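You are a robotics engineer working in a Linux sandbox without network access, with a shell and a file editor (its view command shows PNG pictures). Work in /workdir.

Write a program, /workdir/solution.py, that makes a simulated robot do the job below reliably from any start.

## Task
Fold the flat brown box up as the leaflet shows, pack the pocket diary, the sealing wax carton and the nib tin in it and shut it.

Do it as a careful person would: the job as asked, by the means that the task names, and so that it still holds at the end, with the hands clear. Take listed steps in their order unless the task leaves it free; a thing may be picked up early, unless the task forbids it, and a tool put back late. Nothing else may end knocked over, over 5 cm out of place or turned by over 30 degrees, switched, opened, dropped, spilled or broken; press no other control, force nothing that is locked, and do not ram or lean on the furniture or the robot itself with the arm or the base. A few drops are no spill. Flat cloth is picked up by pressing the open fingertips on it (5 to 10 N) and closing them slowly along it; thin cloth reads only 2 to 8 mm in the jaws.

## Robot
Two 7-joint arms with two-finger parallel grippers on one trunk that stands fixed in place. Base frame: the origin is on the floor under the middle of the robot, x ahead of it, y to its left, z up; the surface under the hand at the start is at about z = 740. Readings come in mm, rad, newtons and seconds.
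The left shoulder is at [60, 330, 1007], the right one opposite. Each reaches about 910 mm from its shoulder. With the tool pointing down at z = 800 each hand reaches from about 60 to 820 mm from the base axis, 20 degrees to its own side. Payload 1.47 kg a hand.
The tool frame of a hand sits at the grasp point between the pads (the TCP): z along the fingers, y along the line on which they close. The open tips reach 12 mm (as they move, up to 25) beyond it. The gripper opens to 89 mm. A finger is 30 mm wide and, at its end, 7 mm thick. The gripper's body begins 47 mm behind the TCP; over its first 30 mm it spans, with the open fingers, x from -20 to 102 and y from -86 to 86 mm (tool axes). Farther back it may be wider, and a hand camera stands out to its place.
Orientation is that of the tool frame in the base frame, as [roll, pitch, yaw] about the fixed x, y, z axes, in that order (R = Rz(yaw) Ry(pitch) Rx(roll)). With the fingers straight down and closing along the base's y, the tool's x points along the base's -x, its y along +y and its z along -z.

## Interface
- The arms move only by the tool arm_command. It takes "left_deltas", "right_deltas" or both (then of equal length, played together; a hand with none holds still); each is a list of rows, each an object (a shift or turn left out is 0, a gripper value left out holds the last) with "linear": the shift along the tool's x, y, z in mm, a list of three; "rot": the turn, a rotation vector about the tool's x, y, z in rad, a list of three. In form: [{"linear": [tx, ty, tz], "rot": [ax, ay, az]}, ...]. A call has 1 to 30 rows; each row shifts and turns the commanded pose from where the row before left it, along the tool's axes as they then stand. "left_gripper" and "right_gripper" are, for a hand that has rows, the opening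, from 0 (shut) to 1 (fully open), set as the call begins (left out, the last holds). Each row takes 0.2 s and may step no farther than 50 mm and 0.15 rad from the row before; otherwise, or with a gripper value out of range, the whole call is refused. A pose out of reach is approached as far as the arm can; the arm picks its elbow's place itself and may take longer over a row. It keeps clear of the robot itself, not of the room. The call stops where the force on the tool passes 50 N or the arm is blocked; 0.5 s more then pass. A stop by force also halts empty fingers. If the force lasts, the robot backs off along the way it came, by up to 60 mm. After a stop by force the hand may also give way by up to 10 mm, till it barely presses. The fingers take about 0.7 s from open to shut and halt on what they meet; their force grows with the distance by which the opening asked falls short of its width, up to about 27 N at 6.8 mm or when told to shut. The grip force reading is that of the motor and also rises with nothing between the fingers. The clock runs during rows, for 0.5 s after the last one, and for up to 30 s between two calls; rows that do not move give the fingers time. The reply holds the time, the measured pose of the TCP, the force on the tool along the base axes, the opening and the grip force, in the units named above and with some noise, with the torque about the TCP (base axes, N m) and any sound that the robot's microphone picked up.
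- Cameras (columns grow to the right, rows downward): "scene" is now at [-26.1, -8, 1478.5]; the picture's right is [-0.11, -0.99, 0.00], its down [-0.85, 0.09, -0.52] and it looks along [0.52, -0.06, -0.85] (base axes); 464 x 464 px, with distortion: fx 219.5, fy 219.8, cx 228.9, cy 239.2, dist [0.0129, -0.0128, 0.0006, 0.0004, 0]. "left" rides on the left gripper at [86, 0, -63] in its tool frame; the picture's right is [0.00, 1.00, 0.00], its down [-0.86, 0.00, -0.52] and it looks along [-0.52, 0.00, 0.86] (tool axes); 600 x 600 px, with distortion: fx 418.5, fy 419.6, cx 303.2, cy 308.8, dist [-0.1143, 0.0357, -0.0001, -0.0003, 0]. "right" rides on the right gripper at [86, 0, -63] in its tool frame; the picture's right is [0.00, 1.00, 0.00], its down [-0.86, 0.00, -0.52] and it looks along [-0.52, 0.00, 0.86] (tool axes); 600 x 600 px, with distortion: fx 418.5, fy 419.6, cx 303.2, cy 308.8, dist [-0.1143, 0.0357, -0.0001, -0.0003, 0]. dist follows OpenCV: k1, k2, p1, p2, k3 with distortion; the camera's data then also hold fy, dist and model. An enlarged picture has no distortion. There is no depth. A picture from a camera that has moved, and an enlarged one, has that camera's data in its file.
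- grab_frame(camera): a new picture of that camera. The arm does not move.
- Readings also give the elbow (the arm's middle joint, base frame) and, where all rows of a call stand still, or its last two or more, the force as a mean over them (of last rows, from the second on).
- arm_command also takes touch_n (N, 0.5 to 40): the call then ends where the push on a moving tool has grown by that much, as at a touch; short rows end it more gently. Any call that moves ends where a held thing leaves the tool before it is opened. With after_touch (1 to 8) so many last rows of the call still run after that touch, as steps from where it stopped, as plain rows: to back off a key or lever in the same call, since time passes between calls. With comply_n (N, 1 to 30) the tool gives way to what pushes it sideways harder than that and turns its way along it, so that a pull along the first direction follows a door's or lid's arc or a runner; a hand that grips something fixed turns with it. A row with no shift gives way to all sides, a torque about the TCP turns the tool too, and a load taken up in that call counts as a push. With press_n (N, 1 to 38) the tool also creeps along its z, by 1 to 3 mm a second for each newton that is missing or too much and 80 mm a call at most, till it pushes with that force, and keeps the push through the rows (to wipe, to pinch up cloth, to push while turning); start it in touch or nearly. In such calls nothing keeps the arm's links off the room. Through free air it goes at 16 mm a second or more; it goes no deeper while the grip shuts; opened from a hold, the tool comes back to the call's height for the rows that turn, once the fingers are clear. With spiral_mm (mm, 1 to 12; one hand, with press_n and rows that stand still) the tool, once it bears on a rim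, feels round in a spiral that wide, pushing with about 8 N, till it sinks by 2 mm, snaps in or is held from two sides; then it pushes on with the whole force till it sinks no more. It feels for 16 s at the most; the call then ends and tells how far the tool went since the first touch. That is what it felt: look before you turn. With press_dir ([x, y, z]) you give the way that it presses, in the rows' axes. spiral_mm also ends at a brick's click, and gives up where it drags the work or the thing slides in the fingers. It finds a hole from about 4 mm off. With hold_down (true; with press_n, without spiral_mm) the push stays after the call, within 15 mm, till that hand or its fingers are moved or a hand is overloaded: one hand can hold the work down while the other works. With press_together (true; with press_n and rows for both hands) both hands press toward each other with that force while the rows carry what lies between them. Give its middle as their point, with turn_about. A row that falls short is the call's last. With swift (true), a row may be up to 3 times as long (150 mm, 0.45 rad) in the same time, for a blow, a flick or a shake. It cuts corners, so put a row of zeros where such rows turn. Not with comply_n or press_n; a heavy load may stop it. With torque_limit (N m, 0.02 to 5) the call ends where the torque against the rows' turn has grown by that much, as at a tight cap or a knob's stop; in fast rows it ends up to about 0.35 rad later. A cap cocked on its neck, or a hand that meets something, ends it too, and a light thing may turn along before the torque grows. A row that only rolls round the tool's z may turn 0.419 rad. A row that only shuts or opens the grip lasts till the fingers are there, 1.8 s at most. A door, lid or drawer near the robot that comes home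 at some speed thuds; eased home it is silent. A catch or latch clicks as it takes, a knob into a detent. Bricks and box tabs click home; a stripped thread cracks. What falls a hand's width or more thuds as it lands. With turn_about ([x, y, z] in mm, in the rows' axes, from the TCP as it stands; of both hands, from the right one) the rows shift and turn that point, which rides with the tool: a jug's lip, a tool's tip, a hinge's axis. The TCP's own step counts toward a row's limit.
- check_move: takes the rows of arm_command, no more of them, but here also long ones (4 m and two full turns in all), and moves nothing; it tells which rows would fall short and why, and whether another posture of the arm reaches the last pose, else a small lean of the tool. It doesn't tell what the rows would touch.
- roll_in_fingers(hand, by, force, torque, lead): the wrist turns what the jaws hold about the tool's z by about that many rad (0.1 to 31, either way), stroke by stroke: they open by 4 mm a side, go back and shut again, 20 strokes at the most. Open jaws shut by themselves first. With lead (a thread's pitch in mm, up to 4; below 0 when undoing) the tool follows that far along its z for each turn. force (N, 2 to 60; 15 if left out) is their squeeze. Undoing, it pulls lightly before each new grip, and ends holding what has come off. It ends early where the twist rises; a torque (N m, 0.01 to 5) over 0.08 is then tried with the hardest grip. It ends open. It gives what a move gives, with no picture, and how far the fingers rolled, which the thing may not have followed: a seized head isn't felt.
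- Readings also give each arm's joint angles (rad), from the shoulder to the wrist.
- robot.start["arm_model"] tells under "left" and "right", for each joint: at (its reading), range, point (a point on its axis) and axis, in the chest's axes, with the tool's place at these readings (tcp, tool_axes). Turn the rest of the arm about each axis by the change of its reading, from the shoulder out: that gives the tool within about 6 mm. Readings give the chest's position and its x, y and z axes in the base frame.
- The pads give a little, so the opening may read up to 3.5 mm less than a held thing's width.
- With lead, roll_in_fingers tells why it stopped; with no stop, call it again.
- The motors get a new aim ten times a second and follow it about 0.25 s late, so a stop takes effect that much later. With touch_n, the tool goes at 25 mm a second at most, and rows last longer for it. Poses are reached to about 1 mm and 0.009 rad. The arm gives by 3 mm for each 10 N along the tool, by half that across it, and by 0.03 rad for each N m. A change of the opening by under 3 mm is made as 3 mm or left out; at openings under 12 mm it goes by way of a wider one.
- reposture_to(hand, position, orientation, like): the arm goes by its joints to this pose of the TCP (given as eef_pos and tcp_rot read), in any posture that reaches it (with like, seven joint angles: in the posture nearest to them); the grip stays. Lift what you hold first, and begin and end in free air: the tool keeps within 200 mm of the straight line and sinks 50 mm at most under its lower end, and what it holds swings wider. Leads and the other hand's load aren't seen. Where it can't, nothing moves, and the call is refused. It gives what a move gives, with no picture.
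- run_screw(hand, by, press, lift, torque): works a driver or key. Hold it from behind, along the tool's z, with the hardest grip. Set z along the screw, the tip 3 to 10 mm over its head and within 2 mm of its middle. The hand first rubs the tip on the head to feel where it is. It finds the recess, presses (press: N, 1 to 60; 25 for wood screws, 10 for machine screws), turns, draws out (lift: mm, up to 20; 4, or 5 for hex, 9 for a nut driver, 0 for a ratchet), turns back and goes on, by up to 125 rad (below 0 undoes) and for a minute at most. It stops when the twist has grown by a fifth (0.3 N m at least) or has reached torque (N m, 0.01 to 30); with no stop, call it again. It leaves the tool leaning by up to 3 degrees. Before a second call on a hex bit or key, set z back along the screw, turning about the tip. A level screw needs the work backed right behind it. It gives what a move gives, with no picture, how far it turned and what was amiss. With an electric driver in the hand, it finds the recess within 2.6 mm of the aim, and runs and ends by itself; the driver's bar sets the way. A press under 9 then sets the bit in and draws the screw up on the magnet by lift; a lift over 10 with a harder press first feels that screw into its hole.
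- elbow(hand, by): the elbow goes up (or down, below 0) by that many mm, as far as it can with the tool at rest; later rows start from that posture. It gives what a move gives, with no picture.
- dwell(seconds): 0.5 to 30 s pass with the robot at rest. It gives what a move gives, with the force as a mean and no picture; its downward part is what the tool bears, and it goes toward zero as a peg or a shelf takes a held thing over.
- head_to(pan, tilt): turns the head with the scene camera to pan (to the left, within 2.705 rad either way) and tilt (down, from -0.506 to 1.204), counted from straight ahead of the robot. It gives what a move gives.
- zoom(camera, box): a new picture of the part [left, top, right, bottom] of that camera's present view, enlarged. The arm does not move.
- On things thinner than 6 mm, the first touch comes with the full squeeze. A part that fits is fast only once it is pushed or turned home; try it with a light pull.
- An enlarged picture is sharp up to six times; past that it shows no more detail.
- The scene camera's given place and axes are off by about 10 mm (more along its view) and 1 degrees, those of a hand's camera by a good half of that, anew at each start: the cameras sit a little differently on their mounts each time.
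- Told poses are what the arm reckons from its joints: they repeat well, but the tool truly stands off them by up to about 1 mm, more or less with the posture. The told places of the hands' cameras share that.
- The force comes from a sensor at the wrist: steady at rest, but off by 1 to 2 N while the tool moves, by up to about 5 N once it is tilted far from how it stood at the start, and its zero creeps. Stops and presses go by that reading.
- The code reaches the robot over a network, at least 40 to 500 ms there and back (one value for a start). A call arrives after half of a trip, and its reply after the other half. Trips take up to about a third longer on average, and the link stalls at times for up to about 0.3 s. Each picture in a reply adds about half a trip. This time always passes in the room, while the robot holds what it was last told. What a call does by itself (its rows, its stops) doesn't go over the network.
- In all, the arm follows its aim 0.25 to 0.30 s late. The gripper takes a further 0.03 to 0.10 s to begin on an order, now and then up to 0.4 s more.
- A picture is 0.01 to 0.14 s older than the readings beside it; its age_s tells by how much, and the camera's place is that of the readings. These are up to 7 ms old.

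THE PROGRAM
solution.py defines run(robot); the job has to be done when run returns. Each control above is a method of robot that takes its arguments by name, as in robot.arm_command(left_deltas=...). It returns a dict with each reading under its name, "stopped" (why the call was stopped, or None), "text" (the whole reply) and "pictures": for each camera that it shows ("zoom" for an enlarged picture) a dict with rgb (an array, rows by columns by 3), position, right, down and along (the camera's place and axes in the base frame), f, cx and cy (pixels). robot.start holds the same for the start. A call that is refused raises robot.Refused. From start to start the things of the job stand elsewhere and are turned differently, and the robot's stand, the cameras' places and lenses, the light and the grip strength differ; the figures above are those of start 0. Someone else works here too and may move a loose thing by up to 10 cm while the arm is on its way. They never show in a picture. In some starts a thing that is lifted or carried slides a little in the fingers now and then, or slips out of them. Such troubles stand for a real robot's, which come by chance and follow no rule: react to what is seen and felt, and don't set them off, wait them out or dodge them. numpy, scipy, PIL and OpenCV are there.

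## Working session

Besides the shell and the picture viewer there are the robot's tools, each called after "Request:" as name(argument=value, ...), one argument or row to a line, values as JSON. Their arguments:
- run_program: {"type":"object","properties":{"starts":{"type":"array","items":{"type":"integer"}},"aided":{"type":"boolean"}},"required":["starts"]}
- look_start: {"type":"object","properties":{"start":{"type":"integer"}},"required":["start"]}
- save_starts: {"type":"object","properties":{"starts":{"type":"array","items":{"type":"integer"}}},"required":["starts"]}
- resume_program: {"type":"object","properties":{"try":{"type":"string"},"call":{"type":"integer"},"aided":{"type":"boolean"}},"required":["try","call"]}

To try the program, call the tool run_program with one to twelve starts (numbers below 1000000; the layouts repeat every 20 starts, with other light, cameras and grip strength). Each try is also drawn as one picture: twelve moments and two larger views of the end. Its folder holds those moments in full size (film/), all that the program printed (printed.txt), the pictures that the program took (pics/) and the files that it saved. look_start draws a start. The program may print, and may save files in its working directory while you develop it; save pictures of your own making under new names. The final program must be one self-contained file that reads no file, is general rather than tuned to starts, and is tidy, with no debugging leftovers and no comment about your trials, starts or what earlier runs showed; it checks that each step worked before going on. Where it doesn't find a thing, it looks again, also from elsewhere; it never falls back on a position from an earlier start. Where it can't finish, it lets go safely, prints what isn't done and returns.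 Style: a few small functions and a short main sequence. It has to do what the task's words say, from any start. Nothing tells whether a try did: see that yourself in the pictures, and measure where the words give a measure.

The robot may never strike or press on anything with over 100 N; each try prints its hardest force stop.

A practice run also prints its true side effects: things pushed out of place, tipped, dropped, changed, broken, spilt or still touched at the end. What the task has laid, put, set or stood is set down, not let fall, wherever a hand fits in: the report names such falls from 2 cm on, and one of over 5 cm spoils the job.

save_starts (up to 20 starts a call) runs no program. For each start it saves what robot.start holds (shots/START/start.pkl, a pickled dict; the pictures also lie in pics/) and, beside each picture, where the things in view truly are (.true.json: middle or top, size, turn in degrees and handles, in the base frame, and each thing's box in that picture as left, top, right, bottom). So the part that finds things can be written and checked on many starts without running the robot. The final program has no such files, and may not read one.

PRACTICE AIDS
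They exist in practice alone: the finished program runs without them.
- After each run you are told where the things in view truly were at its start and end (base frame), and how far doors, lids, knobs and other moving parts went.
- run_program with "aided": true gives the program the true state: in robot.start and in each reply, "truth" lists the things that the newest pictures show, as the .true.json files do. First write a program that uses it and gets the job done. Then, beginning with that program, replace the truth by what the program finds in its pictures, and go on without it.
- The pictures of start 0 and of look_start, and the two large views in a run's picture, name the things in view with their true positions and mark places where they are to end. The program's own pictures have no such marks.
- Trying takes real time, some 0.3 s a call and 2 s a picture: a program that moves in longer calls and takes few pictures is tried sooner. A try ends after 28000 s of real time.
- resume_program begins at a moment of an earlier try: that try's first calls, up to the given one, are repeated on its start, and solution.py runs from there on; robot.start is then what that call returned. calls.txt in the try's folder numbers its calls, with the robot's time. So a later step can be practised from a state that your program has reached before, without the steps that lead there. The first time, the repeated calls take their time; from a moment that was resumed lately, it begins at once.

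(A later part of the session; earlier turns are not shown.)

```bash
cd /workdir && cat p4_steps.py
```

```text
# ---------------------------------------------------------------- folding

def hover(arms, box, left=None, right=None):
    """Brings the hands, each given as (pose, opening), over their poses, and sees that the box is still there."""
    goals = {hand: goal for hand, goal in ((LEFT, left), (RIGHT, right)) if goal is not None}
    arms.play({hand: [shifted(pose, z=110), shifted(pose, z=70)] for hand, (pose, _) in goals.items()},
              {hand: width for hand, (_, width) in goals.items()})
    box.check_unmoved()


def hold_down(arms, box, hand, pose, newtons):
    arms.pin(hand, pose, newtons)
    box.check_unmoved()


def swing(point, hinge_y, angle):
    """A point of the box frame after a turn about a crease that runs along X on the table."""
    hinge = np.array([0, hinge_y, 1.5])
    return hinge + turn((1, 0, 0), angle) @ (point - hinge)


def slide_blank(arms, box):
    """Draws the blank under both hands to where they can work on it; the hand that goes farther presses harder."""
    fingers = lambda: {LEFT: box.at(0, 140, 8, ALONG[LEFT], (-14, 14)), RIGHT: box.at(0, -230, 3, ALONG[RIGHT])}
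    hover(arms, box, **{hand: (pose, 0) for hand, pose in fingers().items()})
    for hand, pose in fingers().items():
        arms.touch(hand, pose)
    stations = []
    for box.state[:3] in np.linspace(box.state[:3], box.home, 25):
        stations.append(fingers())
    travel = {hand: np.linalg.norm(stations[-1][hand][:2] - stations[0][hand][:2]) for hand in PARK}
    depth = {hand: max(2, most * travel[hand] / max(travel.values())) for hand, most in ((LEFT, 11), (RIGHT, 7))}
    sunk = {hand: arms.aim[hand][2] - stations[0][hand][2] - depth[hand] for hand in PARK}
    arms.play({hand: [shifted(station[hand], z=sunk[hand]) for station in stations] for hand in PARK}, {})
    arms.play({hand: [shifted(arms.aim[hand], z=24)] for hand in PARK}, {}, step=5)


def crease_side(arms, box, side):
    """Pins a side wall and tilts the blank up by its opposite edge, so that the crease gives."""
    holder, lifter = (LEFT, RIGHT) if side == NEAR else (RIGHT, LEFT)
    edge = lambda x, z: box.at(-side * x, -20, z, ACROSS[lifter], (-4 * side, 0), 60)
    pin = box.at(side * 103, -20, 3, ACROSS[holder], (12 * side, 0))
    hover(arms, box, **{holder: (pin, 0), lifter: (edge(146, 0), 60)})
    hold_down(arms, box, holder, pin, 20)
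    arms.touch(lifter, edge(146, 0), 2)
    floor = arms.aim[lifter][2] - edge(146, 0)[2] - 1.6
    raised = 55 * sind(box.fold(SIDE[-side] + " side"))
    x = 130 - 0.3 * raised
    arms.move(lifter, edge(x, floor), step=6)
    x -= 0.8 * np.clip(8 + side * arms.force(lifter)[0], -5, 5)
    reach = x + 91.5
    arc = lambda a: edge(reach * cosd(a) - raised * sind(a) - 91.5, floor + reach * sind(a) + raised * (cosd(a) - 1))
    arms.move(lifter, arc(0), step=6)
    arms.move(lifter, *map(arc, sweep(3, 48, 3)))
    arms.wait(5)
    arms.move(lifter, *map(arc, sweep(45, 15, 3)))
    arms.move(lifter, shifted(arms.aim[lifter], x=-25 * side), step=8)
    arms.move(lifter, shifted(arms.aim[lifter], x=-10 * side, z=30))
    arms.lift(holder)


def fold_side(arms, box, side):
    """Pushes a creased side wall well past upright, so that it springs back to nearly so."""
    holder, pusher = (LEFT, RIGHT) if side == FAR else (RIGHT, LEFT)
    pad = lambda x, z: box.at(side * x, -20, z, ACROSS[pusher], (4 * side, 0), 45)
    pin = box.at(-side * 45, -20, 3, ACROSS[holder], (-22 * side, 0))
    hover(arms, box, **{holder: (pin, 0), pusher: (pad(146, 0), 45)})
    hold_down(arms, box, holder, pin, 22)
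    arms.move(pusher, pad(146, 2), step=12)
    arms.move(pusher, pad(126, 2), pad(118, 9), pad(110, 16), pad(100, 22), pad(90, 24), pad(78, 24), pad(64, 19),
              pad(61.5, 13.5), step=4)
    arms.wait(20)
    arms.move(pusher, pad(85, 28), pad(112, 28), pad(115, 80), step=12)
    arms.lift(holder)


def fold_ears(arms, box, end):
    """Swings both ears in at the front (end 1) or at the back (end -1)."""
    holder, pusher = (RIGHT, LEFT) if end > 0 else (LEFT, RIGHT)
    arc = lambda side, a, z=9, r=37: box.at(side * (95 - r * sind(a)), end * (93.3 + r * cosd(a)), z, ALONG[pusher])
    pin = box.at(0, -end * 55, 1, ALONG[holder])
    hover(arms, box, **{holder: (pin, 50), pusher: (arc(NEAR, -55, r=45), 0)})
    hold_down(arms, box, holder, pin, 14)
    for side in (NEAR, FAR):
        arms.move(pusher, arc(side, -55, 80, 45))
        arms.move(pusher, arc(side, -55, 9, 45), step=12)
        arms.move(pusher, *[arc(side, a) for a in sweep(-40, 126 + 2 * side, 8)])
        arms.wait(1.5)
        arms.move(pusher, *[arc(side, a) for a in sweep(118, 40, 16)], arc(side, 35, 80))
    arms.lift(holder)


def side_grip(box, hand, hinge_y=0, tilt=0):
    """Where a hand holds its side wall. To tilt the box about a crease, the wrist starts out leaning the other way."""
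    point, lean = ((-91.5, 0, 24), 48 if hinge_y else 32) if hand == LEFT else ((91.5, -35, 22), -25)
    return box.at(*swing(point, hinge_y, tilt), ACROSS[hand], (0, lean - tilt))


def take_side(arms, box, hand, hinge_y=0):
    arms.move(hand, side_grip(box, hand, hinge_y), step=12)
    arms.grasp(hand)
    box.check_unmoved()


def leave_side(arms, hand):
    arms.grip(hand, 45)
    arms.move(hand, shifted(arms.aim[hand], z=70))


def drag_box(arms, box):
    """Draws the box back to the work place by a side wall."""
    hover(arms, box, left=(side_grip(box, LEFT), 40))
    take_side(arms, box, LEFT)
    box.state[:3] = box.home
    arms.move(LEFT, side_grip(box, LEFT), step=8)
    leave_side(arms, LEFT)


def crease_front(arms, box):
    """Pins the front wall and tilts the box over it."""
    pin = box.at(0, 108, 3, ALONG[LEFT], (0, 20))
    hover(arms, box, (pin, 0), (side_grip(box, RIGHT), 50))
    hold_down(arms, box, LEFT, pin, 20)
    take_side(arms, box, RIGHT)
    arms.move(RIGHT, *[side_grip(box, RIGHT, 96.5, -a) for a in sweep(0, 48, 4)])
    arms.wait(4)
    arms.move(RIGHT, *[side_grip(box, RIGHT, 96.5, -a) for a in sweep(48, 16, 4)])
    arms.lift(LEFT)
    arms.move(RIGHT, *[side_grip(box, RIGHT, 96.5, -a) for a in sweep(12, 0, 4)])
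    leave_side(arms, RIGHT)


def roll_front(arms, box):
    """Raises the front wall, rolls its inner half over the ears and presses the tabs home."""
    pad = lambda y, z, width=0, lean=0: box.at(0, y, z, ALONG[LEFT], (0, lean), width)

    def ramp(a):
        lean = np.interp(a, (25, 70), (25, 0))
        up = np.interp(a, (14, 45, 90), (14, 22, 25))
        return pad(96.5 + 96 * cosd(a) - up * sind(lean) + 13 * cosd(lean),
                   1.5 + 96 * sind(a) - up * cosd(lean) - 13 * sind(lean), 0, lean)

    hover(arms, box, right=(side_grip(box, RIGHT), 50))
    take_side(arms, box, RIGHT)
    box.look({"far side": 89})
    hover(arms, box, left=(shifted(ramp(14), y=6), 0))
    arms.move(LEFT, shifted(ramp(14), y=6), step=12)
    arms.move(LEFT, *map(ramp, sweep(14, 90, 8)), step=10)
    arms.move(LEFT, pad(92, 70), pad(83, 64), pad(74, 61, 0, -3), pad(66, 54, 0, -6), pad(60, 45, 0, -10),
              pad(59, 42, 0, -12), step=3)
    for width in (14, 24, 34, 44, 54):
        arms.move(LEFT, pad(59, 42, width, -12), width=width)
    for y, z, width in ((58, 34, 54), (60, 28, 46), (63, 23, 38), (66, 14, 36), (67, 8, 33), (70, 6, 30)):
        arms.move(LEFT, pad(y, z, width), pad(y, z, width), width=width, step=5)
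    pinch = lambda z, lean=0: box.at(0, 91, z, ALONG[LEFT], (0, lean))
    for lean in (0, 6, 10, 14):
        arms.move(LEFT, pinch(5, lean), pinch(5, lean), pinch(5), width=0, step=4)
        arms.wait(3)
        if arms.width(LEFT) < 11:
            break
    if not 6 < arms.width(LEFT) < 11:
        raise Trouble(f"the rolled front wall is {arms.width(LEFT)} mm thick")
    arms.grip(LEFT, 28)
    arms.move(LEFT, pinch(70), step=20)
    arms.grip(LEFT, 0)
    arms.pin(LEFT, pinch(46), 25)
    arms.lift(LEFT)
    leave_side(arms, RIGHT)


def crease_back(arms, box):
    """Pins the back wall and tilts the box over it."""
    pin = box.at(12, -110, 12, ACROSS[RIGHT], (0, -35))
    hover(arms, box, (side_grip(box, LEFT, -96.5), 40), (pin, 0))
    hold_down(arms, box, RIGHT, pin, 20)
    take_side(arms, box, LEFT, -96.5)
    arms.move(LEFT, *[side_grip(box, LEFT, -96.5, a) for a in sweep(0, 60, 4)])
    arms.wait(4)
    arms.move(LEFT, *[side_grip(box, LEFT, -96.5, a) for a in sweep(60, 24, 4)])
    arms.lift(RIGHT, y=-50, z=140)
    arms.move(LEFT, *[side_grip(box, LEFT, -96.5, a) for a in sweep(20, 0, 4)])
    leave_side(arms, LEFT)


def on_lid(box, slope, x, out, off=0, yaw=0, twist=0):
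    """A pose with the fingers lying along the open lid, `out` from the back wall's foot and `off` its face."""
    return box.at(*swing((x, -96.5 - out, 1.5 + off), -96.5, -slope), yaw, (0, slope + twist - 90))


def face_lid(arms, box, x=0):
    """The left hand steadies the box, and the right comes round to the lid's free end."""
    slope = box.fold("back wall")
    hover(arms, box, left=(side_grip(box, LEFT), 40))
    take_side(arms, box, LEFT)
    arms.move(RIGHT, box.at(0, -345, 280, 0, (0, -45)), on_lid(box, slope, x, 290), width=70)
    return slope


def raise_back(arms, box):
    """Swings the lid upright by its flap, which sets the back wall's crease."""
    slope = face_lid(arms, box)
    arms.move(RIGHT, on_lid(box, slope, 0, 233), step=15)
    arms.grasp(RIGHT)
    arms.move(RIGHT, *[on_lid(box, a, 0, 233) for a in sweep(slope, 91, 4)])
    arms.wait(8)
    arms.move(RIGHT, *[on_lid(box, a, 0, 233) for a in sweep(88, 44, 4)])
    arms.grip(RIGHT, 70)
    arms.move(RIGHT, on_lid(box, 44, 0, 290), box.at(0, -310, 280, 0, (0, -45)))
    leave_side(arms, LEFT)


def twist(arms, arc, start, end, back):
    """Grips a flap, turns it about its crease and lets it come back to rest."""
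    arms.move(RIGHT, arc(start), step=15)
    arms.grasp(RIGHT)
    arms.move(RIGHT, *map(arc, sweep(start, end, 6)))
    arms.wait(3)
    arms.move(RIGHT, *map(arc, sweep(end, back, 6)))
    arms.grip(RIGHT, 28)


def crease_lid(arms, box):
    """Bends up the lid's two wings and its flap."""
    slope = face_lid(arms, box)
    for side in (FAR, NEAR):
        wing = lambda a, out=191: on_lid(box, slope, side * (86.5 + 20 * cosd(a)), out, 20 * sind(a), side * a)
        if (start := box.fold(SIDE[side] + " wing")) < 30:
            arms.move(RIGHT, wing(start, 290), width=60)
            twist(arms, wing, start, 78, 42)
            arms.move(RIGHT, wing(42, 290))
    flap = lambda a, out=7: on_lid(box, slope, 0, 226 + out * cosd(a), out * sind(a), 0, a)
    if (start := box.fold("flap")) < 45:
        arms.move(RIGHT, flap(start, 64), width=60)
        twist(arms, flap, start, 110, 60)
        arms.move(RIGHT, flap(60, 70))
    arms.move(RIGHT, box.at(0, -310, 290, 0, (0, -15)))
    leave_side(arms, LEFT)


def fold_wings(arms, box):
    """Presses the lid to the table and lays each wing over, so that it springs back to upright."""
    slope = box.fold("back wall")
    press = lambda a, off: box.at(*swing((0, -181.5, 1.5 + off), -96.5, -a), ALONG[LEFT], (0, 35))
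    finger = lambda side, x, z: box.at(side * (x + 16), -250, z, ALONG[RIGHT], (0, -15))
    arms.play({LEFT: [press(slope, 90), press(slope, 45)], RIGHT: [finger(FAR, 125, 230)]}, {})
    box.check_unmoved()
    arms.move(LEFT, *[press(a, 8) for a in sweep(slope, 7, 4)], step=10)
    arms.pin(LEFT, press(0, 2), 20)
    for side in (FAR, NEAR):
        arms.move(RIGHT, finger(side, 125, 90))
        arms.move(RIGHT, finger(side, 125, 8), step=15)
        arms.move(RIGHT, *[finger(side, 88 + 36 * cosd(a), 36 * sind(a) - 14) for a in sweep(45, 90, 15)],
                  *[finger(side, 86.5 + 27 * cosd(a), 1.5 + 27 * sind(a)) for a in sweep(105, 168, 13)], step=4)
        arms.wait(2)
        arms.move(RIGHT, finger(side, 62, 18), finger(side, 85, 32), finger(side, 100, 40), finger(side, 100, 90), step=10)
    arms.move(RIGHT, finger(NEAR, 100, 240))
    arms.move(LEFT, *[press(a, 8) for a in sweep(4, 40, 4)], step=4)
    arms.move(LEFT, press(40, 60))


def lower_lid(arms, box):
    """Swings the lid over until its wings have entered between the side walls."""
    slope = box.fold("back wall")
    behind = lambda a, off, out, lean: box.at(*swing((0, -96.5 - out, 1.5 + off), -96.5, -a), 0, (0, lean))
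    on_top = lambda a, off, out, lean: box.at(0, -96.5 + out * cosd(a) - off * sind(a),
                                              44.5 + out * sind(a) + off * cosd(a), 0, (0, lean))
    pin = box.at(0, 84, 47, ALONG[LEFT], (0, 54))
    arms.play({LEFT: [shifted(pin, z=70), shifted(pin, z=30)],
               RIGHT: [box.at(0, -375, 280, 0, (0, -30)), box.at(0, -375, 130, 0, (0, -55))]}, {})
    box.check_unmoved()
    hold_down(arms, box, LEFT, pin, 18)
    arms.move(RIGHT, behind(slope, -35, 270, -55), behind(slope, -35, 200, -55))
    arms.move(RIGHT, *[behind(a, -14, 200, np.interp(a, (40, 90), (-55, -30))) for a in sweep(slope, 88, 4)], step=15)
    arms.move(RIGHT, *[on_top(a, np.interp(a, (24, 75, 90), (3, 6, 9)), np.interp(a, (24, 90), (110, 155)),
                              np.interp(a, (24, 90), (-20, -30))) for a in sweep(90, 24, 2)], step=15)
    arms.lift(LEFT, y=70, z=45)


def shut_lid(arms, box):
    """Lowers the lid, hooks its flap in behind the front wall and presses it home."""
    claw = lambda y, z, lean: box.at(0, y, z, ALONG[LEFT], (0, lean), 35)
    stop = lambda y, z: box.at(0, y, z, ALONG[RIGHT], (0, -20))
    lower_lid(arms, box)
    arms.move(LEFT, claw(130, 150, 24), width=35)
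    arms.move(LEFT, claw(68, 130, 24), claw(68, 96, 24), step=10)
    arms.move(RIGHT, stop(-40, 130), stop(-135, 80), stop(-125, 32), stop(-107, 32), step=20)
    box.look({"back wall": 90, "lid": 72, "near back ear": 90, "far back ear": 90})
    arms.move(LEFT, claw(62, 91, 28), claw(56, 86, 33), claw(49, 80, 38), claw(48, 74, 34), claw(49, 69, 30),
              claw(53, 65, 22), claw(56, 60, 14), claw(58, 54, 4), claw(58, 49, -4), claw(58, 46, -9), step=2)
    arms.wait(2)
    arms.lift(LEFT)
    arms.move(RIGHT, stop(-135, 40), stop(-160, 110))


# ---------------------------------------------------------------- packing

def search(arms, box, name):
    """Where a thing lies: looks beside the box, into it, and then from other places."""
    def views():
        yield box.enlarge(box.at(0, 380, 0))
        yield from box.views()
        for x, y in ((0, 220), (-180, 220), (-180, 0)):
            arms.move(LEFT, shifted(PARK[LEFT], x, y, -40), width=OPEN)
            yield box.grab(LEFT)

    for view in views():
        if (place := view.spot(name)) is not None:
            return place
    raise Trouble(f"the {name} is not to be seen")


def close_in(arms, box, name):
    """Follows a thing with the hand's camera until two views agree; gives the pose in which to grip it."""
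    place, yaw = search(arms, box, name), 340
    for _ in range(ATTEMPTS):
        yaw += (place[2] - yaw + 90) % 180 - 90
        arms.move(LEFT, np.r_[place[:2] + 30 * spin(yaw)[:2, 0], TABLE + 125, yaw, 0, 0], width=OPEN)
        earlier, place = place, box.grab(LEFT).spot(name)
        if place is None:
            break
        twist = (place[2] - yaw + 90) % 180 - 90
        if np.hypot(*(place - earlier)[:2]) < 6 and abs(twist) < 5:
            return np.r_[place[:2], TABLE + 8, yaw + twist, 0, 0]
    raise Trouble(f"the {name} is not where it seemed to be")


def lies_inside(box, name, place):
    length, width = THINGS[name][:2]
    reach = abs(spin(place[2] - box.state[2])[:2, :2]) @ [length, width] / 2
    return max(abs(box.local(place)) + reach) < 82


def pack(arms, box, name):
    """Carries a thing to its place on the box's floor, no higher than it has to."""
    _, width, _, place, _ = THINGS[name]
    arms.move(RIGHT, shifted(PARK[RIGHT], y=-160))
    pick = close_in(arms, box, name)
    arms.move(LEFT, shifted(pick, z=60), width=width + 18)
    if arms.move(LEFT, pick, step=5, touch_n=6):
        raise Trouble(f"something is in the way of the fingers at the {name}")
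    if (now := box.grab(LEFT).spot(name)) is not None and np.hypot(*(now[:2] - pick[:2])) > 15:
        raise Trouble(f"the {name} has been moved")
    arms.grasp(LEFT, width - 5, width + 4)
    spot = box.at(*place, 7, ALONG[LEFT])
    height = lambda pose: np.interp(max(abs(box.local(pose))), (150, 185), (50, 25))
    arms.move(LEFT, *[shifted(pose, z=height(pose)) for pose in np.linspace(pick, spot, 16)], step=25)
    box.check_unmoved()
    arms.move(LEFT, shifted(spot, z=-10), step=3, touch_n=3)
    arms.grip(LEFT, width + 10)
    arms.move(LEFT, shifted(spot, z=70), step=15)
    arms.park([LEFT])
    if not lies_inside(box, name, search(arms, box, name)):
        raise Trouble(f"the {name} does not lie well in the box")
```

```bash
cd /workdir && cat p5_main.py dev.py
```

```text
# ---------------------------------------------------------------- the job

def survey(arms, box):
    """Views the blank from more sides, to learn how the cameras truly sit."""
    views = []
    for hand, poses in {RIGHT: [(0, 20, 290, 90), (0, -200, 290, -90)], LEFT: [(60, 150, 130, 360)]}.items():
        for pose in poses:
            arms.move(hand, box.at(*pose))
            views.append(box.grab(hand))
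        arms.park([hand])
    box.check_unmoved()
    box.calibrate(views)


def both(name, *angles):
    return {f"{side} {name}": angles for side in SIDE.values()}


# (what is to be done, the step, its arguments, {crease: (the angle it usually leaves, the least that will do)})
PLAN = [
    ("survey the blank", survey, (), {}),
    ("crease the near side", crease_side, (NEAR,), {"near side": (16, 10)}),
    ("crease the far side", crease_side, (FAR,), {"far side": (16, 10)}),
    ("raise the near side", fold_side, (NEAR,), {"near side": (82, 70)}),
    ("raise the far side", fold_side, (FAR,), {"far side": (82, 70)}),
    ("fold the front ears in", fold_ears, (1,), both("front ear", 87, 70)),
    ("fold the back ears in", fold_ears, (-1,), both("back ear", 87, 70)),
    ("crease the front wall", crease_front, (), {"front wall": (18, 11)}),
    ("roll the front wall over and lock it", roll_front, (), {
        "front wall": (89, 80), "wall top": (86, 70), "inner wall": (93, 75),
        **both("side", 89, 75), **both("front ear", 90, 0)}),
    ("crease the back wall", crease_back, (), {"back wall": (18, 11)}),
    ("raise the back wall", raise_back, (), {"back wall": (33, 24), "lid": (4, -10)}),
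    ("crease the lid's wings and flap", crease_lid, (), {**both("wing", 42, 30), "flap": (60, 45)}),
    ("fold the lid's wings in", fold_wings, (), {**both("wing", 93, 78), "back wall": (29, 0), "lid": (0, -10)}),
    *[(f"pack the {name}", pack, (name,), {}) for name in THINGS],
    ("shut the lid", shut_lid, (), {"back wall": (88, 80), "lid": (92, 85), "flap": (87, 0)}),
]


def prepare(arms, box):
    """Clears the view, finds the blank and picks the place to work in."""
    for hand in (RIGHT, LEFT):
        arms.repose(hand)
    arms.park()
    box.locate()
    box.calibrate()
    box.home = np.r_[box.work_place(), 0]


def bring(arms, box):
    """Puts the box in the work place, unless it is there; the further it is folded, the less room it needs."""
    leeway = 45 if box.fold("wall top") > 45 else 22 if box.fold("near side") > 8 else 15
    for _ in range(ATTEMPTS):
        off = box.state[:3] - box.home
        if max(np.hypot(*off[:2]), 3 * abs(off[2])) < leeway:
            return
        (slide_blank if box.fold("near side") < 60 else drag_box)(arms, box)
        arms.park()
        box.look()


def carry_out(arms, box, step, arguments, folds):
    """Repeats a step until it is seen to have worked."""
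    for _ in range(ATTEMPTS):
        try:
            bring(arms, box)
            step(arms, box, *arguments)
            worked = True
        except (Trouble, arms.robot.Refused) as trouble:
            print(f"Letting go and looking again: {trouble}")
            arms.let_go()
            worked = False
        arms.park()
        box.look({name: usual for name, (usual, _) in folds.items()})
        if all(box.fold(name) > least for name, (_, least) in folds.items()) if folds else worked:
            return
    raise Trouble(f"{ATTEMPTS} attempts failed")


def run(robot):
    arms, box, todo = Arms(robot), Box(robot), list(PLAN)
    try:
        prepare(arms, box)
        while todo:
            carry_out(arms, box, *todo[0][1:])
            del todo[0]
        print("The box is folded, packed and shut.")
    except (Trouble, robot.Refused) as trouble:
        with suppress(Trouble, robot.Refused):
            arms.let_go()
            arms.park()
        print(f"Stopped: {trouble}. Not done: {'; '.join(task for task, *_ in todo)}.")


# ================= development harness =================
import json, sys, time
def log(*a):
    with open('log.txt','a') as f: print(*a,file=f)
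np.set_printoptions(precision=1,suppress=True,linewidth=200)
SH={'left side':'far side','right side':'near side','front wall':'front wall','wall top':'wall top','inner wall':'inner wall','back wall':'back wall','lid':'lid','lid flap':'flap','left lid wing':'far wing','right lid wing':'near wing','left front ear':'far front ear','right front ear':'near front ear','left back ear':'far back ear','right back ear':'near back ear'}
AB={'far side':'Sf','near side':'Sn','front wall':'F','wall top':'T','inner wall':'I','back wall':'B','lid':'L','flap':'Fl','far wing':'Wf','near wing':'Wn','far front ear':'Eff','near front ear':'Efn','far back ear':'Ebf','near back ear':'Ebn'}
G={'n':0,'T':{},'t':0,'box':None}
class Proxy:
    def __init__(s,r): s.r=r; s.start=r.start; s.Refused=r.Refused
    def __getattr__(s,k):
        def call(**a):
            q=getattr(s.r,k)(**a); G['n']+=1; G['t']=q.get('t',G['t'])
            if k in('zoom','grab_frame'): G['T'].update({t['name']:t for t in q.get('truth',[])})
            return q
        return call
def truth():
    T=G['T']
    if 'flat brown box' not in T: return None,{}
    b=T['flat brown box']; yaw=b['yaw']%360-180
    return np.array([*b['centre'][:2],yaw]),{SH[n[15:]]:t['now'] for n,t in T.items() if 'now' in t}
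def report(tag,box,folds=()):
    p,f=truth(); st=box.state
    log(tag,f"c{G['n']} t{G['t']:.0f}",st[:3],'' if p is None else f'err{st[:3]-p}',*[f"{AB[k]}={box.fold(k):.0f}"+(f"/{f[k]:.0f}" if k in f else '') for k in PANELS if k in folds],*(['|']+[f"{AB[k]}:{f[k]:.0f}" for k in PANELS if k in f and k not in folds and abs(f[k])>3] if tag=='LOOK' else []))
def peek(arms,box,tag,keys='F T I Eff Efn Sf Sn'):
    G['T']={}; box.views(); p,f=truth(); log('  peek',tag,f'err{box.state[:3]-p}' if p is not None else '',*[f"{AB[k]}:{f[k]:.0f}" for k in PANELS if k in f and AB[k] in keys.split()])
def wrap(name):
    old=getattr(Box,name)
    def new(box,*a):
        G['T']={}; G['box']=box
        try: return old(box,*a)
        finally: report(name.upper() if name!='check_unmoved' else '  check',box,a[0] if a and name=='look' else ())
    setattr(Box,name,new)
for n in('look','locate','calibrate','check_unmoved'): wrap(n)
_spot=View.spot
def spot(v,name):
    p=_spot(v,name); t=G['T'].get(name); e=''
    if t and p is not None: d=p-[*t['centre'][:2],t['yaw']]; d[2]=(d[2]+90)%180-90; e=f"err{d} z{t['centre'][2]:.0f}"
    log(f"  spot c{G['n']}",name,v.position,p,e); return p
View.spot=spot
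_play=Arms.play
def play(self,paths,widths,step=40,**o):
    f=sys._getframe(1)
    while f.f_code.co_name in('move','grip','grasp','play','touch','pin','lift','hover'): f=f.f_back
    try: return _play(self,paths,widths,step,**o)
    finally:
        b=G['box']; st=b.state if b else np.zeros(3); R=spin(st[2]); s=''
        for h in paths:
            p=self.pose(h,self.aim[h][3]); e=p-self.aim[h]
            s+=f" {h[0].upper()}{R.T@(p[:3]-[*st[:2],TABLE])}F{R.T@self.force(h)}w{self.width(h)}"+(f' ERR{e}' if np.abs(e).max()>3 else '')
        snd=[l for l in self.last['text'].split('\n') if l.strip() and not l.startswith(('left','right','chest','head','t:')) and 'of its own' not in l and 'stopped: no' not in l and 'joints allow' not in l and 'changed by as much' not in l]
        log(f"  {f.f_code.co_name}:{f.f_lineno}{s}",*snd)
Arms.play=play
_repose=Arms.repose
def repose(self,h):
    q=self.last[h+'_joint angles']; _repose(self,h); log('  repose',h,q,'->',self.last[h+'_joint angles'],self.last['stopped'])
Arms.repose=repose
_print=print
def print(*a,**k):
    _print(*a,**k)
    if not k: log('PRINT',*a)
_carry=carry_out
def carry_out(arms,box,step,arguments,folds):
    i=[p[1:3] for p in ALL].index((step,arguments))
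    log(f"STEP {i} {step.__name__}{arguments} c{G['n']}")
    with open('states.txt','a') as f: _print(json.dumps(dict(step=i,call=G['n'],state=box.state.round(2).tolist(),home=box.home.tolist(),cams={k:[c.mount.round(3).tolist(),c.table.round(4).tolist()] for k,c in box.cameras.items()})),file=f)
    _carry(arms,box,step,arguments,folds)
_prepare=prepare
def prepare(arms,box):
    if not RESUME: _prepare(arms,box); log('HOME',box.home); return
    G['box']=box; G['n']=RESUME['call']; box.state=np.array(RESUME['state']); box.home=np.array(RESUME['home'])
    for k,(m,t) in RESUME['cams'].items(): box.cameras[k].mount=np.array(m); box.cameras[k].table=np.float32(t)
    box.wide=box.grab('scene')
    if 'before' in globals(): before(arms,box)
_run=run
ALL=list(PLAN)
def run(robot):
    PLAN[:]=ALL[RESUME['step'] if RESUME else 0:LAST+1]
    if RESUME and 't' in robot.start and 'left_eef_pos' in robot.start: _run(Proxy(robot))
    else:
        p=Proxy(robot)
        if RESUME: p.start=robot.dwell(seconds=0.5)
        _run(p)
```

```bash
cd /workdir && cat p3_eyes.py
```

```text
# ---------------------------------------------------------------- the box's shape

def mirrored(*half):
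    return [*half, *[(-x, y) for x, y in half[::-1]]]


def pair(name, parent, way, crease, *outline):
    return {f"{SIDE[s]} {name}": (parent.format(SIDE[s]), (s * way[0], way[1]), crease, [(s * x, y) for x, y in outline])
            for s in SIDE}


# name: (the panel it hangs on, the way it lies from its crease, that crease's place, its outline in the flat blank)
PANELS = {
    "front wall": ("floor", (0, 1), 96.5, mirrored((93.5, 95), (93.5, 141))),
    "wall top": ("front wall", (0, 1), 139.5, mirrored((90, 139.5), (90, 146.5))),
    "inner wall": ("wall top", (0, 1), 146.5,
                   mirrored((89.5, 146.5), (86.5, 189.5), (70, 189.5), (68, 192.5), (35, 192.5), (33, 189.5))),
    "back wall": ("floor", (0, -1), 96.5, mirrored((92.5, -95), (92.5, -141.5))),
    "lid": ("back wall", (0, -1), 140, mirrored((88, -140), (88, -324.5))),
    "flap": ("lid", (0, -1), 323, mirrored((82, -323), (71, -358))),
    **pair("wing", "lid", (1, 0), 87, (87, -144), (100, -151), (113, -166), (122.5, -183), (122.5, -303), (87, -318)),
    **pair("side", "floor", (1, 0), 91.5, (90, -94), (135.5, -94), (135.5, 94), (90, 94)),
    **pair("front ear", "{} side", (0, 1), 93.3, (96, 93), (133.5, 93), (133.5, 133), (124, 151), (96, 151)),
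    **pair("back ear", "{} side", (0, -1), 93.3, (96, -93), (133.5, -93), (133.5, -123), (123.5, -143.5), (96, -143.5)),
}


def dotted(outline):
    """Dots along an outline, on the card's lower face and on its upper one."""
    dots = [dot for a, b in zip(outline, np.roll(outline, -1, 0))
            for dot in np.linspace(a, b, int(np.hypot(*(b - a)) / 5) + 1, endpoint=False)]
    return np.array([[(*dot, z) for z in (0, 3)] for dot in dots])


RIMS = [dotted(mirrored((91.5, -96.5), (91.5, 96.5))), *[dotted(panel[3]) for panel in PANELS.values()]]


def shape(state):
    """The panels' rims in the base frame, for a state: x, y, yaw and the angle of each crease."""
    frames = {"floor": (spin(state[2]), np.array([*state[:2], TABLE]))}
    for (name, (parent, (x, y), crease, _)), angle in zip(PANELS.items(), state[3:]):
        axes, origin = frames[parent]
        hinge, bend = np.array([x * crease, y * crease, 1.5]), turn((y, -x, 0), angle)
        frames[name] = axes @ bend, origin + axes @ (hinge - bend @ hinge)
    return [rim @ axes.T + origin for rim, (axes, origin) in zip(RIMS, frames.values())]


# ---------------------------------------------------------------- pictures

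def sample(image, pixels):
    return cv2.remap(image, np.float32(pixels), None, cv2.INTER_LINEAR)


def level(z, cell, x=(100, 900), y=(-800, 700)):
    """A grid of points on a level plane."""
    x, y = np.mgrid[x[0]:x[1]:cell, y[0]:y[1]:cell]
    return np.dstack([x, y, np.full(x.shape, z)])


def blobs(mask, grid):
    """The middle, length, width and heading of each patch of a mask that lies on a grid."""
    for rim in cv2.findContours(np.uint8(mask), cv2.RETR_EXTERNAL, cv2.CHAIN_APPROX_SIMPLE)[0]:
        middle, size, heading = cv2.minAreaRect(np.float32(grid[rim[:, 0, 1], rim[:, 0, 0], :2]))
        yield np.array(middle), max(size), min(size), heading + 90 * (size[1] > size[0])


def table_hue(hues):
    """The table's hue in a camera, from pixels that mostly show table or card: the two differ by a known step."""
    def matches(warmth):
        as_table = hues - np.outer(hues.sum(1) > warmth + 0.15, (0.135, 0.17))
        return as_table[abs(as_table.sum(1) - warmth) < 0.06]

    best = max(np.arange(0.1, 0.6, 0.02), key=lambda warmth: len(matches(warmth)) * (1 - abs(warmth - 0.34)))
    return np.float32(np.median(matches(best), axis=0))


class Camera:
    """How a camera truly sits (a shift and a tilt, with how large they may be), and the table's colour in it."""

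    def __init__(self, slack):
        self.mount, self.slack, self.table = np.zeros(6), np.repeat([slack, slack / 10], 3), None


class View:
    """A picture without its distortion. `hue` holds log(R/G) and log(G/B) less the table's;
    `card` is 1 on card, -1 on the table and 0 on anything else."""

    def __init__(self, picture, camera):
        self.camera, self.position = camera, np.array(picture["position"])
        self.axes = np.array([picture["right"], picture["down"], picture["along"]])
        self.focal = np.array([picture["f"], picture.get("fy", picture["f"])])
        self.centre = np.array([picture["cx"], picture["cy"]])
        self.grain = 1.15 * (self.position[2] - TABLE) / picture["f"]
        lens = np.c_[np.diag([*self.focal, 0])[:, :2], [*self.centre, 1]]
        rgb = cv2.undistort(np.float32(picture["rgb"]), lens, np.array(picture.get("dist", np.zeros(5)), float))
        red, self.light, blue = np.moveaxis(cv2.GaussianBlur(rgb, (0, 0), 0.7) + 4, 2, 0)
        hue = np.log(np.dstack([red / self.light, self.light / blue]))
        if camera.table is None:
            pixels = self.project(level(TABLE, 5, (300, 700), (-400, 300)))
            light = sample(self.light * (red < 250), pixels)
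            camera.table = table_hue(sample(hue, pixels)[light > 0.6 * np.percentile(light, 95)])
        self.hue = hue - camera.table
        warmth, tint = self.hue.sum(2), self.hue[..., 0] - self.hue[..., 1]
        other = (warmth < -0.1) | (warmth > 0.85) | (abs(tint) > 0.3) | (self.light < 60) & (warmth < 0.25)
        other = cv2.morphologyEx(np.uint8(other & (red < 255)), cv2.MORPH_OPEN, np.ones((3, 3)))
        self.card = np.clip((warmth - 0.19) / 0.1, -1, 1) * (1 - other)

    def project(self, points):
        local = (points - self.position) @ (turn(self.camera.mount[3:], 1) @ self.axes).T + self.camera.mount[:3]
        return local[..., :2] / np.maximum(local[..., 2:], 20) * self.focal + self.centre

    def cover(self, rims):
        mask = np.zeros(self.card.shape, np.float32)
        for rim in rims:
            for face in np.int32(16 * self.project(rim)).swapaxes(0, 1):
                cv2.fillPoly(mask, [face.copy()], 1, shift=4)
        return mask

    def edges(self, rims, reach):
        """Pairs the outer edge of the rims with that of the card: the dots, their normals and where they belong."""
        dots = [self.project(rim) for rim in rims]
        along = np.vstack([np.roll(d[:, 0], -1, 0) - np.roll(d[:, 0], 1, 0) for d in dots]).repeat(2, 0)
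        normal = along[:, ::-1] * [1, -1] / (np.hypot(*along.T)[:, None] + 1e-9)
        dots = np.vstack(dots).reshape(-1, 2)
        outward = sample(self.cover(rims), dots[:, None] + normal[:, None] * [[-2], [2]]) @ [1, -1]
        normal *= np.sign(outward)[:, None]
        index = np.arange(len(dots))
        outer = (abs(outward) > 0.8) & (((dots - dots[index ^ 1]) * normal).sum(1) > 0)
        steps = np.arange(-reach - 4, reach + 4.1, 0.25)
        total = sample(self.card, dots[:, None] + normal[:, None] * steps[:, None]).cumsum(1)
        best = total[:, 16:-16].argmax(1) + 16
        found = outer & (total[index, best] - np.maximum(total[index, best - 16], total[index, best + 16]) > 8)
        return found, normal[found], (dots + normal * (steps[best, None] + 0.125))[found]

    def spot(self, name):
        """The middle and heading of a thing, if a patch of its colour and size shows."""
        length, width, height, _, colour = THINGS[name]
        grid = level(TABLE + height, 1)
        mask = np.uint8(colour(*np.moveaxis(sample(self.hue, self.project(grid)), 2, 0)))
        mask = cv2.morphologyEx(cv2.medianBlur(mask, 3), cv2.MORPH_CLOSE, np.ones((7, 7)))
        fits = [(abs(long - length - 4) + abs(wide - width - 4), (*middle, heading))
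                for middle, long, wide, heading in blobs(mask, grid)
                if -12 < long - length < 22 and -8 < wide - width < 20]
        return np.array(min(fits)[1]) if fits else None


# ---------------------------------------------------------------- fitting the shape to pictures

def overlap(views, state):
    """Square millimetres of card, less those of table, that the shape covers."""
    rims = shape(state)
    return sum(np.vdot(view.card, view.cover(rims)) * view.grain ** 2 for view in views)


def agrees(views, state):
    rims = shape(state)
    return overlap(views, state) > 0.85 * sum(np.vdot(abs(v.card), v.cover(rims)) * v.grain ** 2 for v in views) > 15000


def climb(views, state):
    """Shifts and turns the shape onto the card."""
    best = overlap(views, state)
    for step in (32, 16, 8, 4):
        moves = [sign * step * np.eye(len(state))[k] / (1, 1, 3)[k] for k in range(3) for sign in (1, -1)]
        while max(scores := [overlap(views, state + move) for move in moves]) > best:
            state, best = state + moves[np.argmax(scores)], max(scores)
    return state


def scan(views, state, creases):
    """Tries each of the creases through its range, with a slight liking for the angle it is thought to have."""
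    for k in [k for k, name in enumerate(PANELS, 3) if name in creases]:
        tries = [np.r_[state[:k], angle, state[k + 1:]] for angle in (state[k], *range(0, 101, 5))]
        state = max(tries, key=lambda other: overlap(views, other) - 5 * abs(other[k] - state[k]))
    return state


def refine(views, state, creases=(), cameras=()):
    """Fits the box's place, these creases and these cameras' mounts to the card's edges."""
    guess = np.concatenate([state, np.zeros(6 * len(cameras))])
    slack = np.concatenate([[30, 30, 10], [6 * (name in creases) for name in PANELS], *[c.slack for c in cameras]])

    def apply(change):
        values = guess.copy()
        values[slack > 0] += change * slack[slack > 0]
        for camera, mount in zip(cameras, values[len(state):].reshape(-1, 6)):
            camera.mount = mount
        return values[:len(state)]

    def misfit(change, pairs):
        dots = np.vstack(shape(apply(change))).reshape(-1, 3)
        gaps = [((view.project(dots[found]) - goal) * normal).sum(1) * view.grain
                for view, (found, normal, goal) in zip(views, pairs)]
        return np.r_[np.arcsinh(np.concatenate(gaps) / 0.8) / 3, change]

    change = np.zeros(np.count_nonzero(slack))
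    for reach in (20, 20, 8, 4) if cameras else (10, 6, 3):
        pairs = [view.edges(shape(apply(change)), reach) for view in views]
        change = least_squares(misfit, change, args=(pairs,), max_nfev=8).x
    return apply(change)


class Box:
    """Where the box is and how far each of its creases is folded, as the cameras see it."""

    def __init__(self, robot):
        self.robot, self.wide, self.home = robot, None, None
        self.cameras = {"scene": Camera(10), RIGHT: Camera(6), LEFT: Camera(6)}
        self.state = np.zeros(3 + len(PANELS))

    def fold(self, name):
        return self.state[3 + list(PANELS).index(name)]

    def at(self, x, y, z, yaw=0, lean=(0, 0), width=None):
        """The hand's pose for a point of the box frame; with a width, the tip of the tool's +y pad goes there."""
        axes = spin(self.state[2])
        angles = np.r_[yaw + self.state[2], axes[:2, :2] @ lean]
        pad = [0, 0, 0] if width is None else [0, width / 2, np.sqrt(55 ** 2 - (width / 2 - 8.9) ** 2) - 54.3]
        return np.r_[[*self.state[:2], TABLE] + axes @ [x, y, z] - attitude(*angles) @ pad, angles]

    def local(self, point):
        return spin(-self.state[2])[:2, :2] @ (point[:2] - self.state[:2])

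    def grab(self, camera):
        return View(self.robot.grab_frame(camera=camera)["pictures"][camera], self.cameras[camera])

    def enlarge(self, point):
        """The scene camera's view of the table about a point."""
        half, size = 300 / self.wide.grain, np.array(self.wide.card.shape[::-1])
        middle = np.clip(self.wide.project(np.array([*point[:2], TABLE + 30])), half, size - half)
        reply = self.robot.zoom(camera="scene", box=[int(edge) for edge in (*middle - half, *middle + half)])
        return View(reply["pictures"]["zoom"], self.cameras["scene"])

    def views(self):
        return [self.enlarge(self.at(0, -80, 0)), self.grab(RIGHT), self.grab(LEFT)]

    def locate(self):
        """Searches the whole table for the box, turning the head if need be."""
        grid = level(TABLE, 5)
        for pan in (-0.1, -0.45, 0.3):
            self.robot.head_to(pan=pan, tilt=1.0)
            self.wide = self.grab("scene")
            mask = cv2.morphologyEx(np.uint8(sample(self.wide.card, self.wide.project(grid)) > 0.7),
                                    cv2.MORPH_OPEN, np.ones((9, 9)))
            starts = [np.r_[middle + spin(yaw)[:2, :2] @ [0, 70], yaw, self.state[3:]]
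                      for middle, long, wide, heading in blobs(mask, grid) if long > 150 and wide > 120
                      for yaw in (np.array([heading - 90, heading + 90]) + 180) % 360 - 180]
            fits = [climb([self.wide], start) for start in starts]
            fits = [fit for fit in fits if self.wide.edges(shape(fit), 3)[0].sum() > 100]
            if fits:
                self.state = max(fits, key=lambda fit: overlap([self.wide], fit))
                return
        raise Trouble("the box is not to be seen")

    def calibrate(self, more=()):
        """Fits the cameras' mounts along with the box's place."""
        views = [*self.views(), *more]
        self.state = refine(views, climb(views, self.state), cameras=list(self.cameras.values()))

    def look(self, folds=()):
        """Measures the box anew, with the creases that should by now have the given angles."""
        self.state[3:] = [dict(folds).get(name, self.fold(name)) for name in PANELS]
        for again in (False, True):
            if again:
                self.locate()
            views = self.views()
            self.state = climb(views, scan(views, climb(views, self.state), folds))
            self.state = refine(views, self.state, [*folds, *["back wall"] * bool(self.fold("back wall") > 5)])
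            if agrees(views, self.state):
                return
        raise Trouble("the box does not look as it should")

    def check_unmoved(self):
        views = self.views()
        now = climb(views, self.state)
        if max(abs(now - self.state) * np.r_[1, 1, 2, 0 * now[3:]]) > 7 and \
                overlap(views, now) > overlap(views, self.state) + 1500:
            raise Trouble("the box has been moved")

    def work_place(self):
        """The place nearest to the arms' best reach where the table has room for the blank and the fingers."""
        grid, view = level(TABLE, 5), self.wide
        pixels = view.project(grid)
        light, warmth = sample(view.light, pixels), sample(view.hue.sum(2), pixels)
        blank = cv2.dilate(sample(view.cover(shape(self.state)), pixels), np.ones((5, 5))) > 0.5
        taken = ~blank & ((light < 0.62 * np.percentile(light, 85)) | (abs(warmth) > 0.3))
        x, y = abs(np.mgrid[-250:251:5, -250:251:5][0]), np.mgrid[-250:251:5, -250:251:5][1]
        room = (x <= 160) & (abs(y) <= 160) | (x <= 100) & (y <= 205) | (x <= 25) & (y <= 225)
        cost = 30 * cv2.filter2D(np.float32(taken), -1, np.float32(room)) + np.hypot(*(grid[..., :2] - BEST_REACH).T).T
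        return grid[np.unravel_index(cost.argmin(), cost.shape)][:2]
```

```bash
cd /workdir && ls runs | tail -20; ls runs/045_start59; cat runs/045_start59/log.txt | tail -40; cat runs/045_start59/states.txt | cut -c1-250; grep -n "STEP 8" -A 32 runs/044_start59/log.txt | cut -c1-200 | head -80
```

```text
042_start31
042_start32
042_start35
042_start36
042_start38
042_start6
043_start0
044_start32
044_start40
044_start41
044_start43
044_start44
044_start45
044_start46
044_start47
044_start49
044_start57
044_start59
044_start60
045_start59
calls.txt
film
film.png
log.txt
pics
printed.txt
solution.py
states.txt
  hold_down:509 L[-0.1 55.2 12.3]F[-0.3 -0.3  0.2]w49.6
  hold_down:509 L[ 0.2 55.6  1.6]F[-0.2 -0.3  1.1]w49.6
  hold_down:509 L[ 0.4 54.1  1. ]F[-2.3  5.2 14.2]w51.1
  check c185 t289 [ 410.5 -148.3    0. ] err[-2.5  1.7  0. ]
  fold_ears:582 R[-131.9 -118.    79.4]F[-0.2  0.1 -0.1]w0.0
  fold_ears:583 R[-131.7 -118.1    9.4]F[-0.1  0.  -0.4]w0.0
  fold_ears:584 R[-63.6 -72.1   9.4]F[ 0.3 -0.7 -0.5]w0.0
  fold_ears:586 R[ -72.9 -123.    80.1]F[-0.1 -0.4 -0.2]w0.0
  fold_ears:582 R[ 132.3 -119.4   80.1]F[-0.2 -0.1 -0.1]w0.0
  fold_ears:583 R[ 132.1 -119.     8.9]F[-0.3 -0.6 -0.6]w0.0
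  fold_ears:584 R[ 66.3 -70.2   9.8]F[-0.4 -0.5 -0.3]w0.0
  fold_ears:586 R[  74.2 -123.7   80.3]F[-0.  -0.1 -0.6]w0.0
  fold_ears:587 L[ 0.1 54.  22. ]F[-0.5  0.4  0.4]w49.6
  fold_ears:587 L[ 0.1 54.  22. ]F[-0.5  0.4  0.4]w49.6
  fold_ears:587 L[-0.3 54.2 60.6]F[-0.4 -0.3  0. ]w49.6
  park:188 R[  74.8 -123.5  140.6]F[-0.5 -0.1 -0.7]w0.0 L[  0.3  54.  139.9]F[-0.3 -0.1 -0.2]w49.6
  park:190 R[ 150.  -111.3  290.5]F[ 0.3 -0.1 -0.7]w0.0 L[130.4 208.6 279.6]F[-0.9  0.2  0.3]w0.0
  repose right [-2.131, -0.143, 2.203, 1.682, 0.119, 1.374, 0.051] -> [-1.094, 0.518, 1.564, 1.66, -0.518, 1.489, 0.511] None
LOOK c204 t326 [ 410.4 -149.4    0.1] err[-2.6  0.6  0.1] Ebn=87/89 Ebf=88/88 | Sf:83 Efn:90 Eff:84
STEP 7 crease_front() c204
  crease_front:619 L[  0.7 107.2  73.5]F[0.1 0.3 0.6]w0.0 R[ 92.6 -35.3  92.3]F[ 0.5  0.4 -0.1]w50.0
  check c208 t331 [ 410.4 -149.4    0.1] err[-2.6  0.6  0.1]
  hold_down:509 L[  0.5 106.8  14.9]F[-0.2  0.6  0.6]w0.0
  hold_down:509 L[  1.1 107.    4.4]F[-0.1  0.9  1. ]w0.0
  hold_down:509 L[  1.6 106.4   2.8]F[-4.  8. 21.]w0.0
  check c214 t336 [ 410.4 -149.4    0.1] err[-2.6  1.6  0.1]
  take_side:597 R[ 91.2 -35.1  22.6]F[ 0.7  0.5 -0.1]w50.0
  take_side:598 R[ 93.1 -35.8  23. ]F[ 3.3 -0.6 -0.2]w3.2
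  check c219 t340 [ 410.4 -149.4    0.1] err[-1.6  1.6  1.1]
  crease_front:622 R[ 92.7  21.9 112.2]F[ 3.1 -1.5 -4.2]w3.2
  crease_front:624 R[ 92.6 -25.3  59.1]F[ 0.7 -3.8 -0.4]w3.2
  crease_front:625 L[  0.3 107.1  14.3]F[0.5 0.7 0. ]w0.0
  crease_front:625 L[  0.3 107.7  53.4]F[0.3 1.  0. ]w0.0
  crease_front:626 R[ 92.3 -35.1  23.6]F[1.3 0.8 1.3]w2.8
  leave_side:603 R[ 91.2 -35.4  23.5]F[ 0.9  0.1 -0.1]w44.8
  leave_side:604 R[ 91.9 -34.3  93.6]F[0.8 0.5 0. ]w44.8
  park:188 R[ 91.6 -34.4 141.3]F[ 0.4 -0.1  0.1]w44.8 L[  0.7 107.  140.4]F[0.2 0.9 0.1]w0.0
  park:190 R[ 149.1 -110.6  290.9]F[-0.2  0.1 -0.6]w0.0 L[129.8 208.6 280.1]F[-0.3  0.6  0.2]w0.0
LOOK c232 t362 [ 408.9 -150.8    0.2] err[-2.1  1.2  0.2] F=18/19 | Sf:86 Efn:89 Eff:84 Ebn:89 Ebf:88
PRINT The box is folded, packed and shut.
{"step": 5, "call": 145, "state": [409.16, -148.98, -0.07, 0.0, 0.0, 0.0, 0.0, 0.0, 0.0, 0.0, 0.0, 82.85, 85.12, 0.0, 0.0, 0.0, 0.0], "home": [400.0, -150.0, 0.0], "cams": {"scene": [[7.343, -4.171, -16.783, -0.809, 0.998, 0.471], [0.1076999977231025
{"step": 6, "call": 175, "state": [410.46, -148.35, 0.04, 0.0, 0.0, 0.0, 0.0, 0.0, 0.0, 0.0, 0.0, 82.85, 85.12, 83.43, 83.69, 0.0, 0.0], "home": [400.0, -150.0, 0.0], "cams": {"scene": [[7.343, -4.171, -16.783, -0.809, 0.998, 0.471], [0.1076999977231
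{"step": 7, "call": 204, "state": [410.38, -149.37, 0.08, 0.0, 0.0, 0.0, 0.0, 0.0, 0.0, 0.0, 0.0, 82.85, 85.12, 83.43, 83.69, 87.1, 88.39], "home": [400.0, -150.0, 0.0], "cams": {"scene": [[7.343, -4.171, -16.783, -0.809, 0.998, 0.471], [0.1076999977
189:STEP 8 roll_front() c255
190-  roll_front:630 R[ 91.2 -34.8  91.7]F[0.3 0.5 0.1]w50.4
191-  check c259 t389 [ 406.6 -151.3    0.2] err[-2.4  0.7  0.2]
192-  take_side:587 R[ 90.6 -34.6  21.6]F[0.4 0.2 0.3]w50.4
193-  take_side:588 R[ 90.4 -34.9  21.8]F[0.1 0.4 0.8]w3.2
194-  check c264 t393 [ 406.6 -151.3    0.2] err[1.6 1.7 0.2]
195-LOOK c267 t393 [ 403.1 -151.2    0.8] err[-1.9  1.8  0.8] Sf=89/89
196-  roll_front:633 L[ -0.5 202.1  76.3]F[-0.2  0.7  0.1]w0.0
197-  check c271 t396 [ 403.1 -151.2    0.8] err[-1.9  1.8  0.8]
198-  roll_front:634 L[  0.8 201.9   6. ]F[0.5 1.  0.1]w0.0
199-  roll_front:635 L[  0.6 110.2  71.8]F[-0.3  0.4  0.3]w0.0
200-  roll_front:636 L[ 0.6 59.  41.9]F[-0.5 -0.1  0. ]w0.0
201-  roll_front:639 L[-0.4 66.4 44.1]F[-0.6 -0.2  0.1]w14.0
202-  roll_front:639 L[ 0.2 71.2 44.1]F[-0.4  0.   0. ]w24.0
203-  roll_front:639 L[ 0.3 76.1 45.5]F[-0.7  0.3 -0.1]w34.0
204-  roll_front:639 L[ 0.4 81.3 45.1]F[-0.3 -0.1 -0.2]w44.0
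205-  roll_front:639 L[-0.3 86.2 44.8]F[-0.2  0.  -0.2]w54.0
206-  roll_front:641 L[ 0.1 86.1 31.4]F[-0.5  0.1  0.2]w54.0
207-  roll_front:641 L[-0.  83.6 26. ]F[-0.4  0.2  0. ]w46.0
208-  roll_front:641 L[-0.  82.4 21.8]F[-0.3  0.7 -0.1]w38.0
209-  roll_front:641 L[-0.3 85.  13.3]F[-0.1  0.5  0.2]w34.8
210-  roll_front:641 L[ 0.6 83.6  7.3]F[-0.7  0.4  0.1]w32.0
211-  roll_front:641 L[-0.3 85.6  6.3]F[-0.6  0.5 -0.1]w28.8
212-  roll_front:644 L[ 0.2 91.5  4.6]F[-0.4  0.3  0.3]w0.0
213-PRINT Letting go and looking again: the rolled front wall is 0.0 mm thick
214-  let_go:180 R[ 93.7 -36.   21.7]F[ 0.4 -0.2 -0.4]w18.8
215-  let_go:184 L[  0.2  91.2 134.1]F[-0.6  0.7 -0.3]w0.0
216-  let_go:184 R[ 93.9 -70.8 144.5]F[ 0.5 -0.1  0.3]w18.8
217-  park:188 R[ 93.9 -70.9 144.3]F[ 0.6 -0.1  0.2]w18.8 L[ -0.   91.3 139.7]F[-0.3  0.3 -0.3]w0.0
218-  park:190 R[ 154.9 -111.9  289.8]F[ 0.2 -0.  -0.9]w0.0 L[139.7 209.5 279.6]F[-0.7  0.7  0. ]w0.0
219-  repose left [-0.3, 0.417, 1.04, 1.492, -0.363, 1.44, 0.752] -> [-0.429, 0.557, 1.29, 1.48, -0.532, 1.499, 0.852] None
220-LOOK c296 t438 [ 403.  -152.     0.8] err[-2.   1.   0.8] F=17/19 T=-6/0 I=11/0 Sn=80 Sf=86/86 Efn=77/81 Eff=89/74
221-  roll_front:630 R[ 91.  -36.1  90.8]F[ 0.4 -0.  -0.6]w50.0
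```

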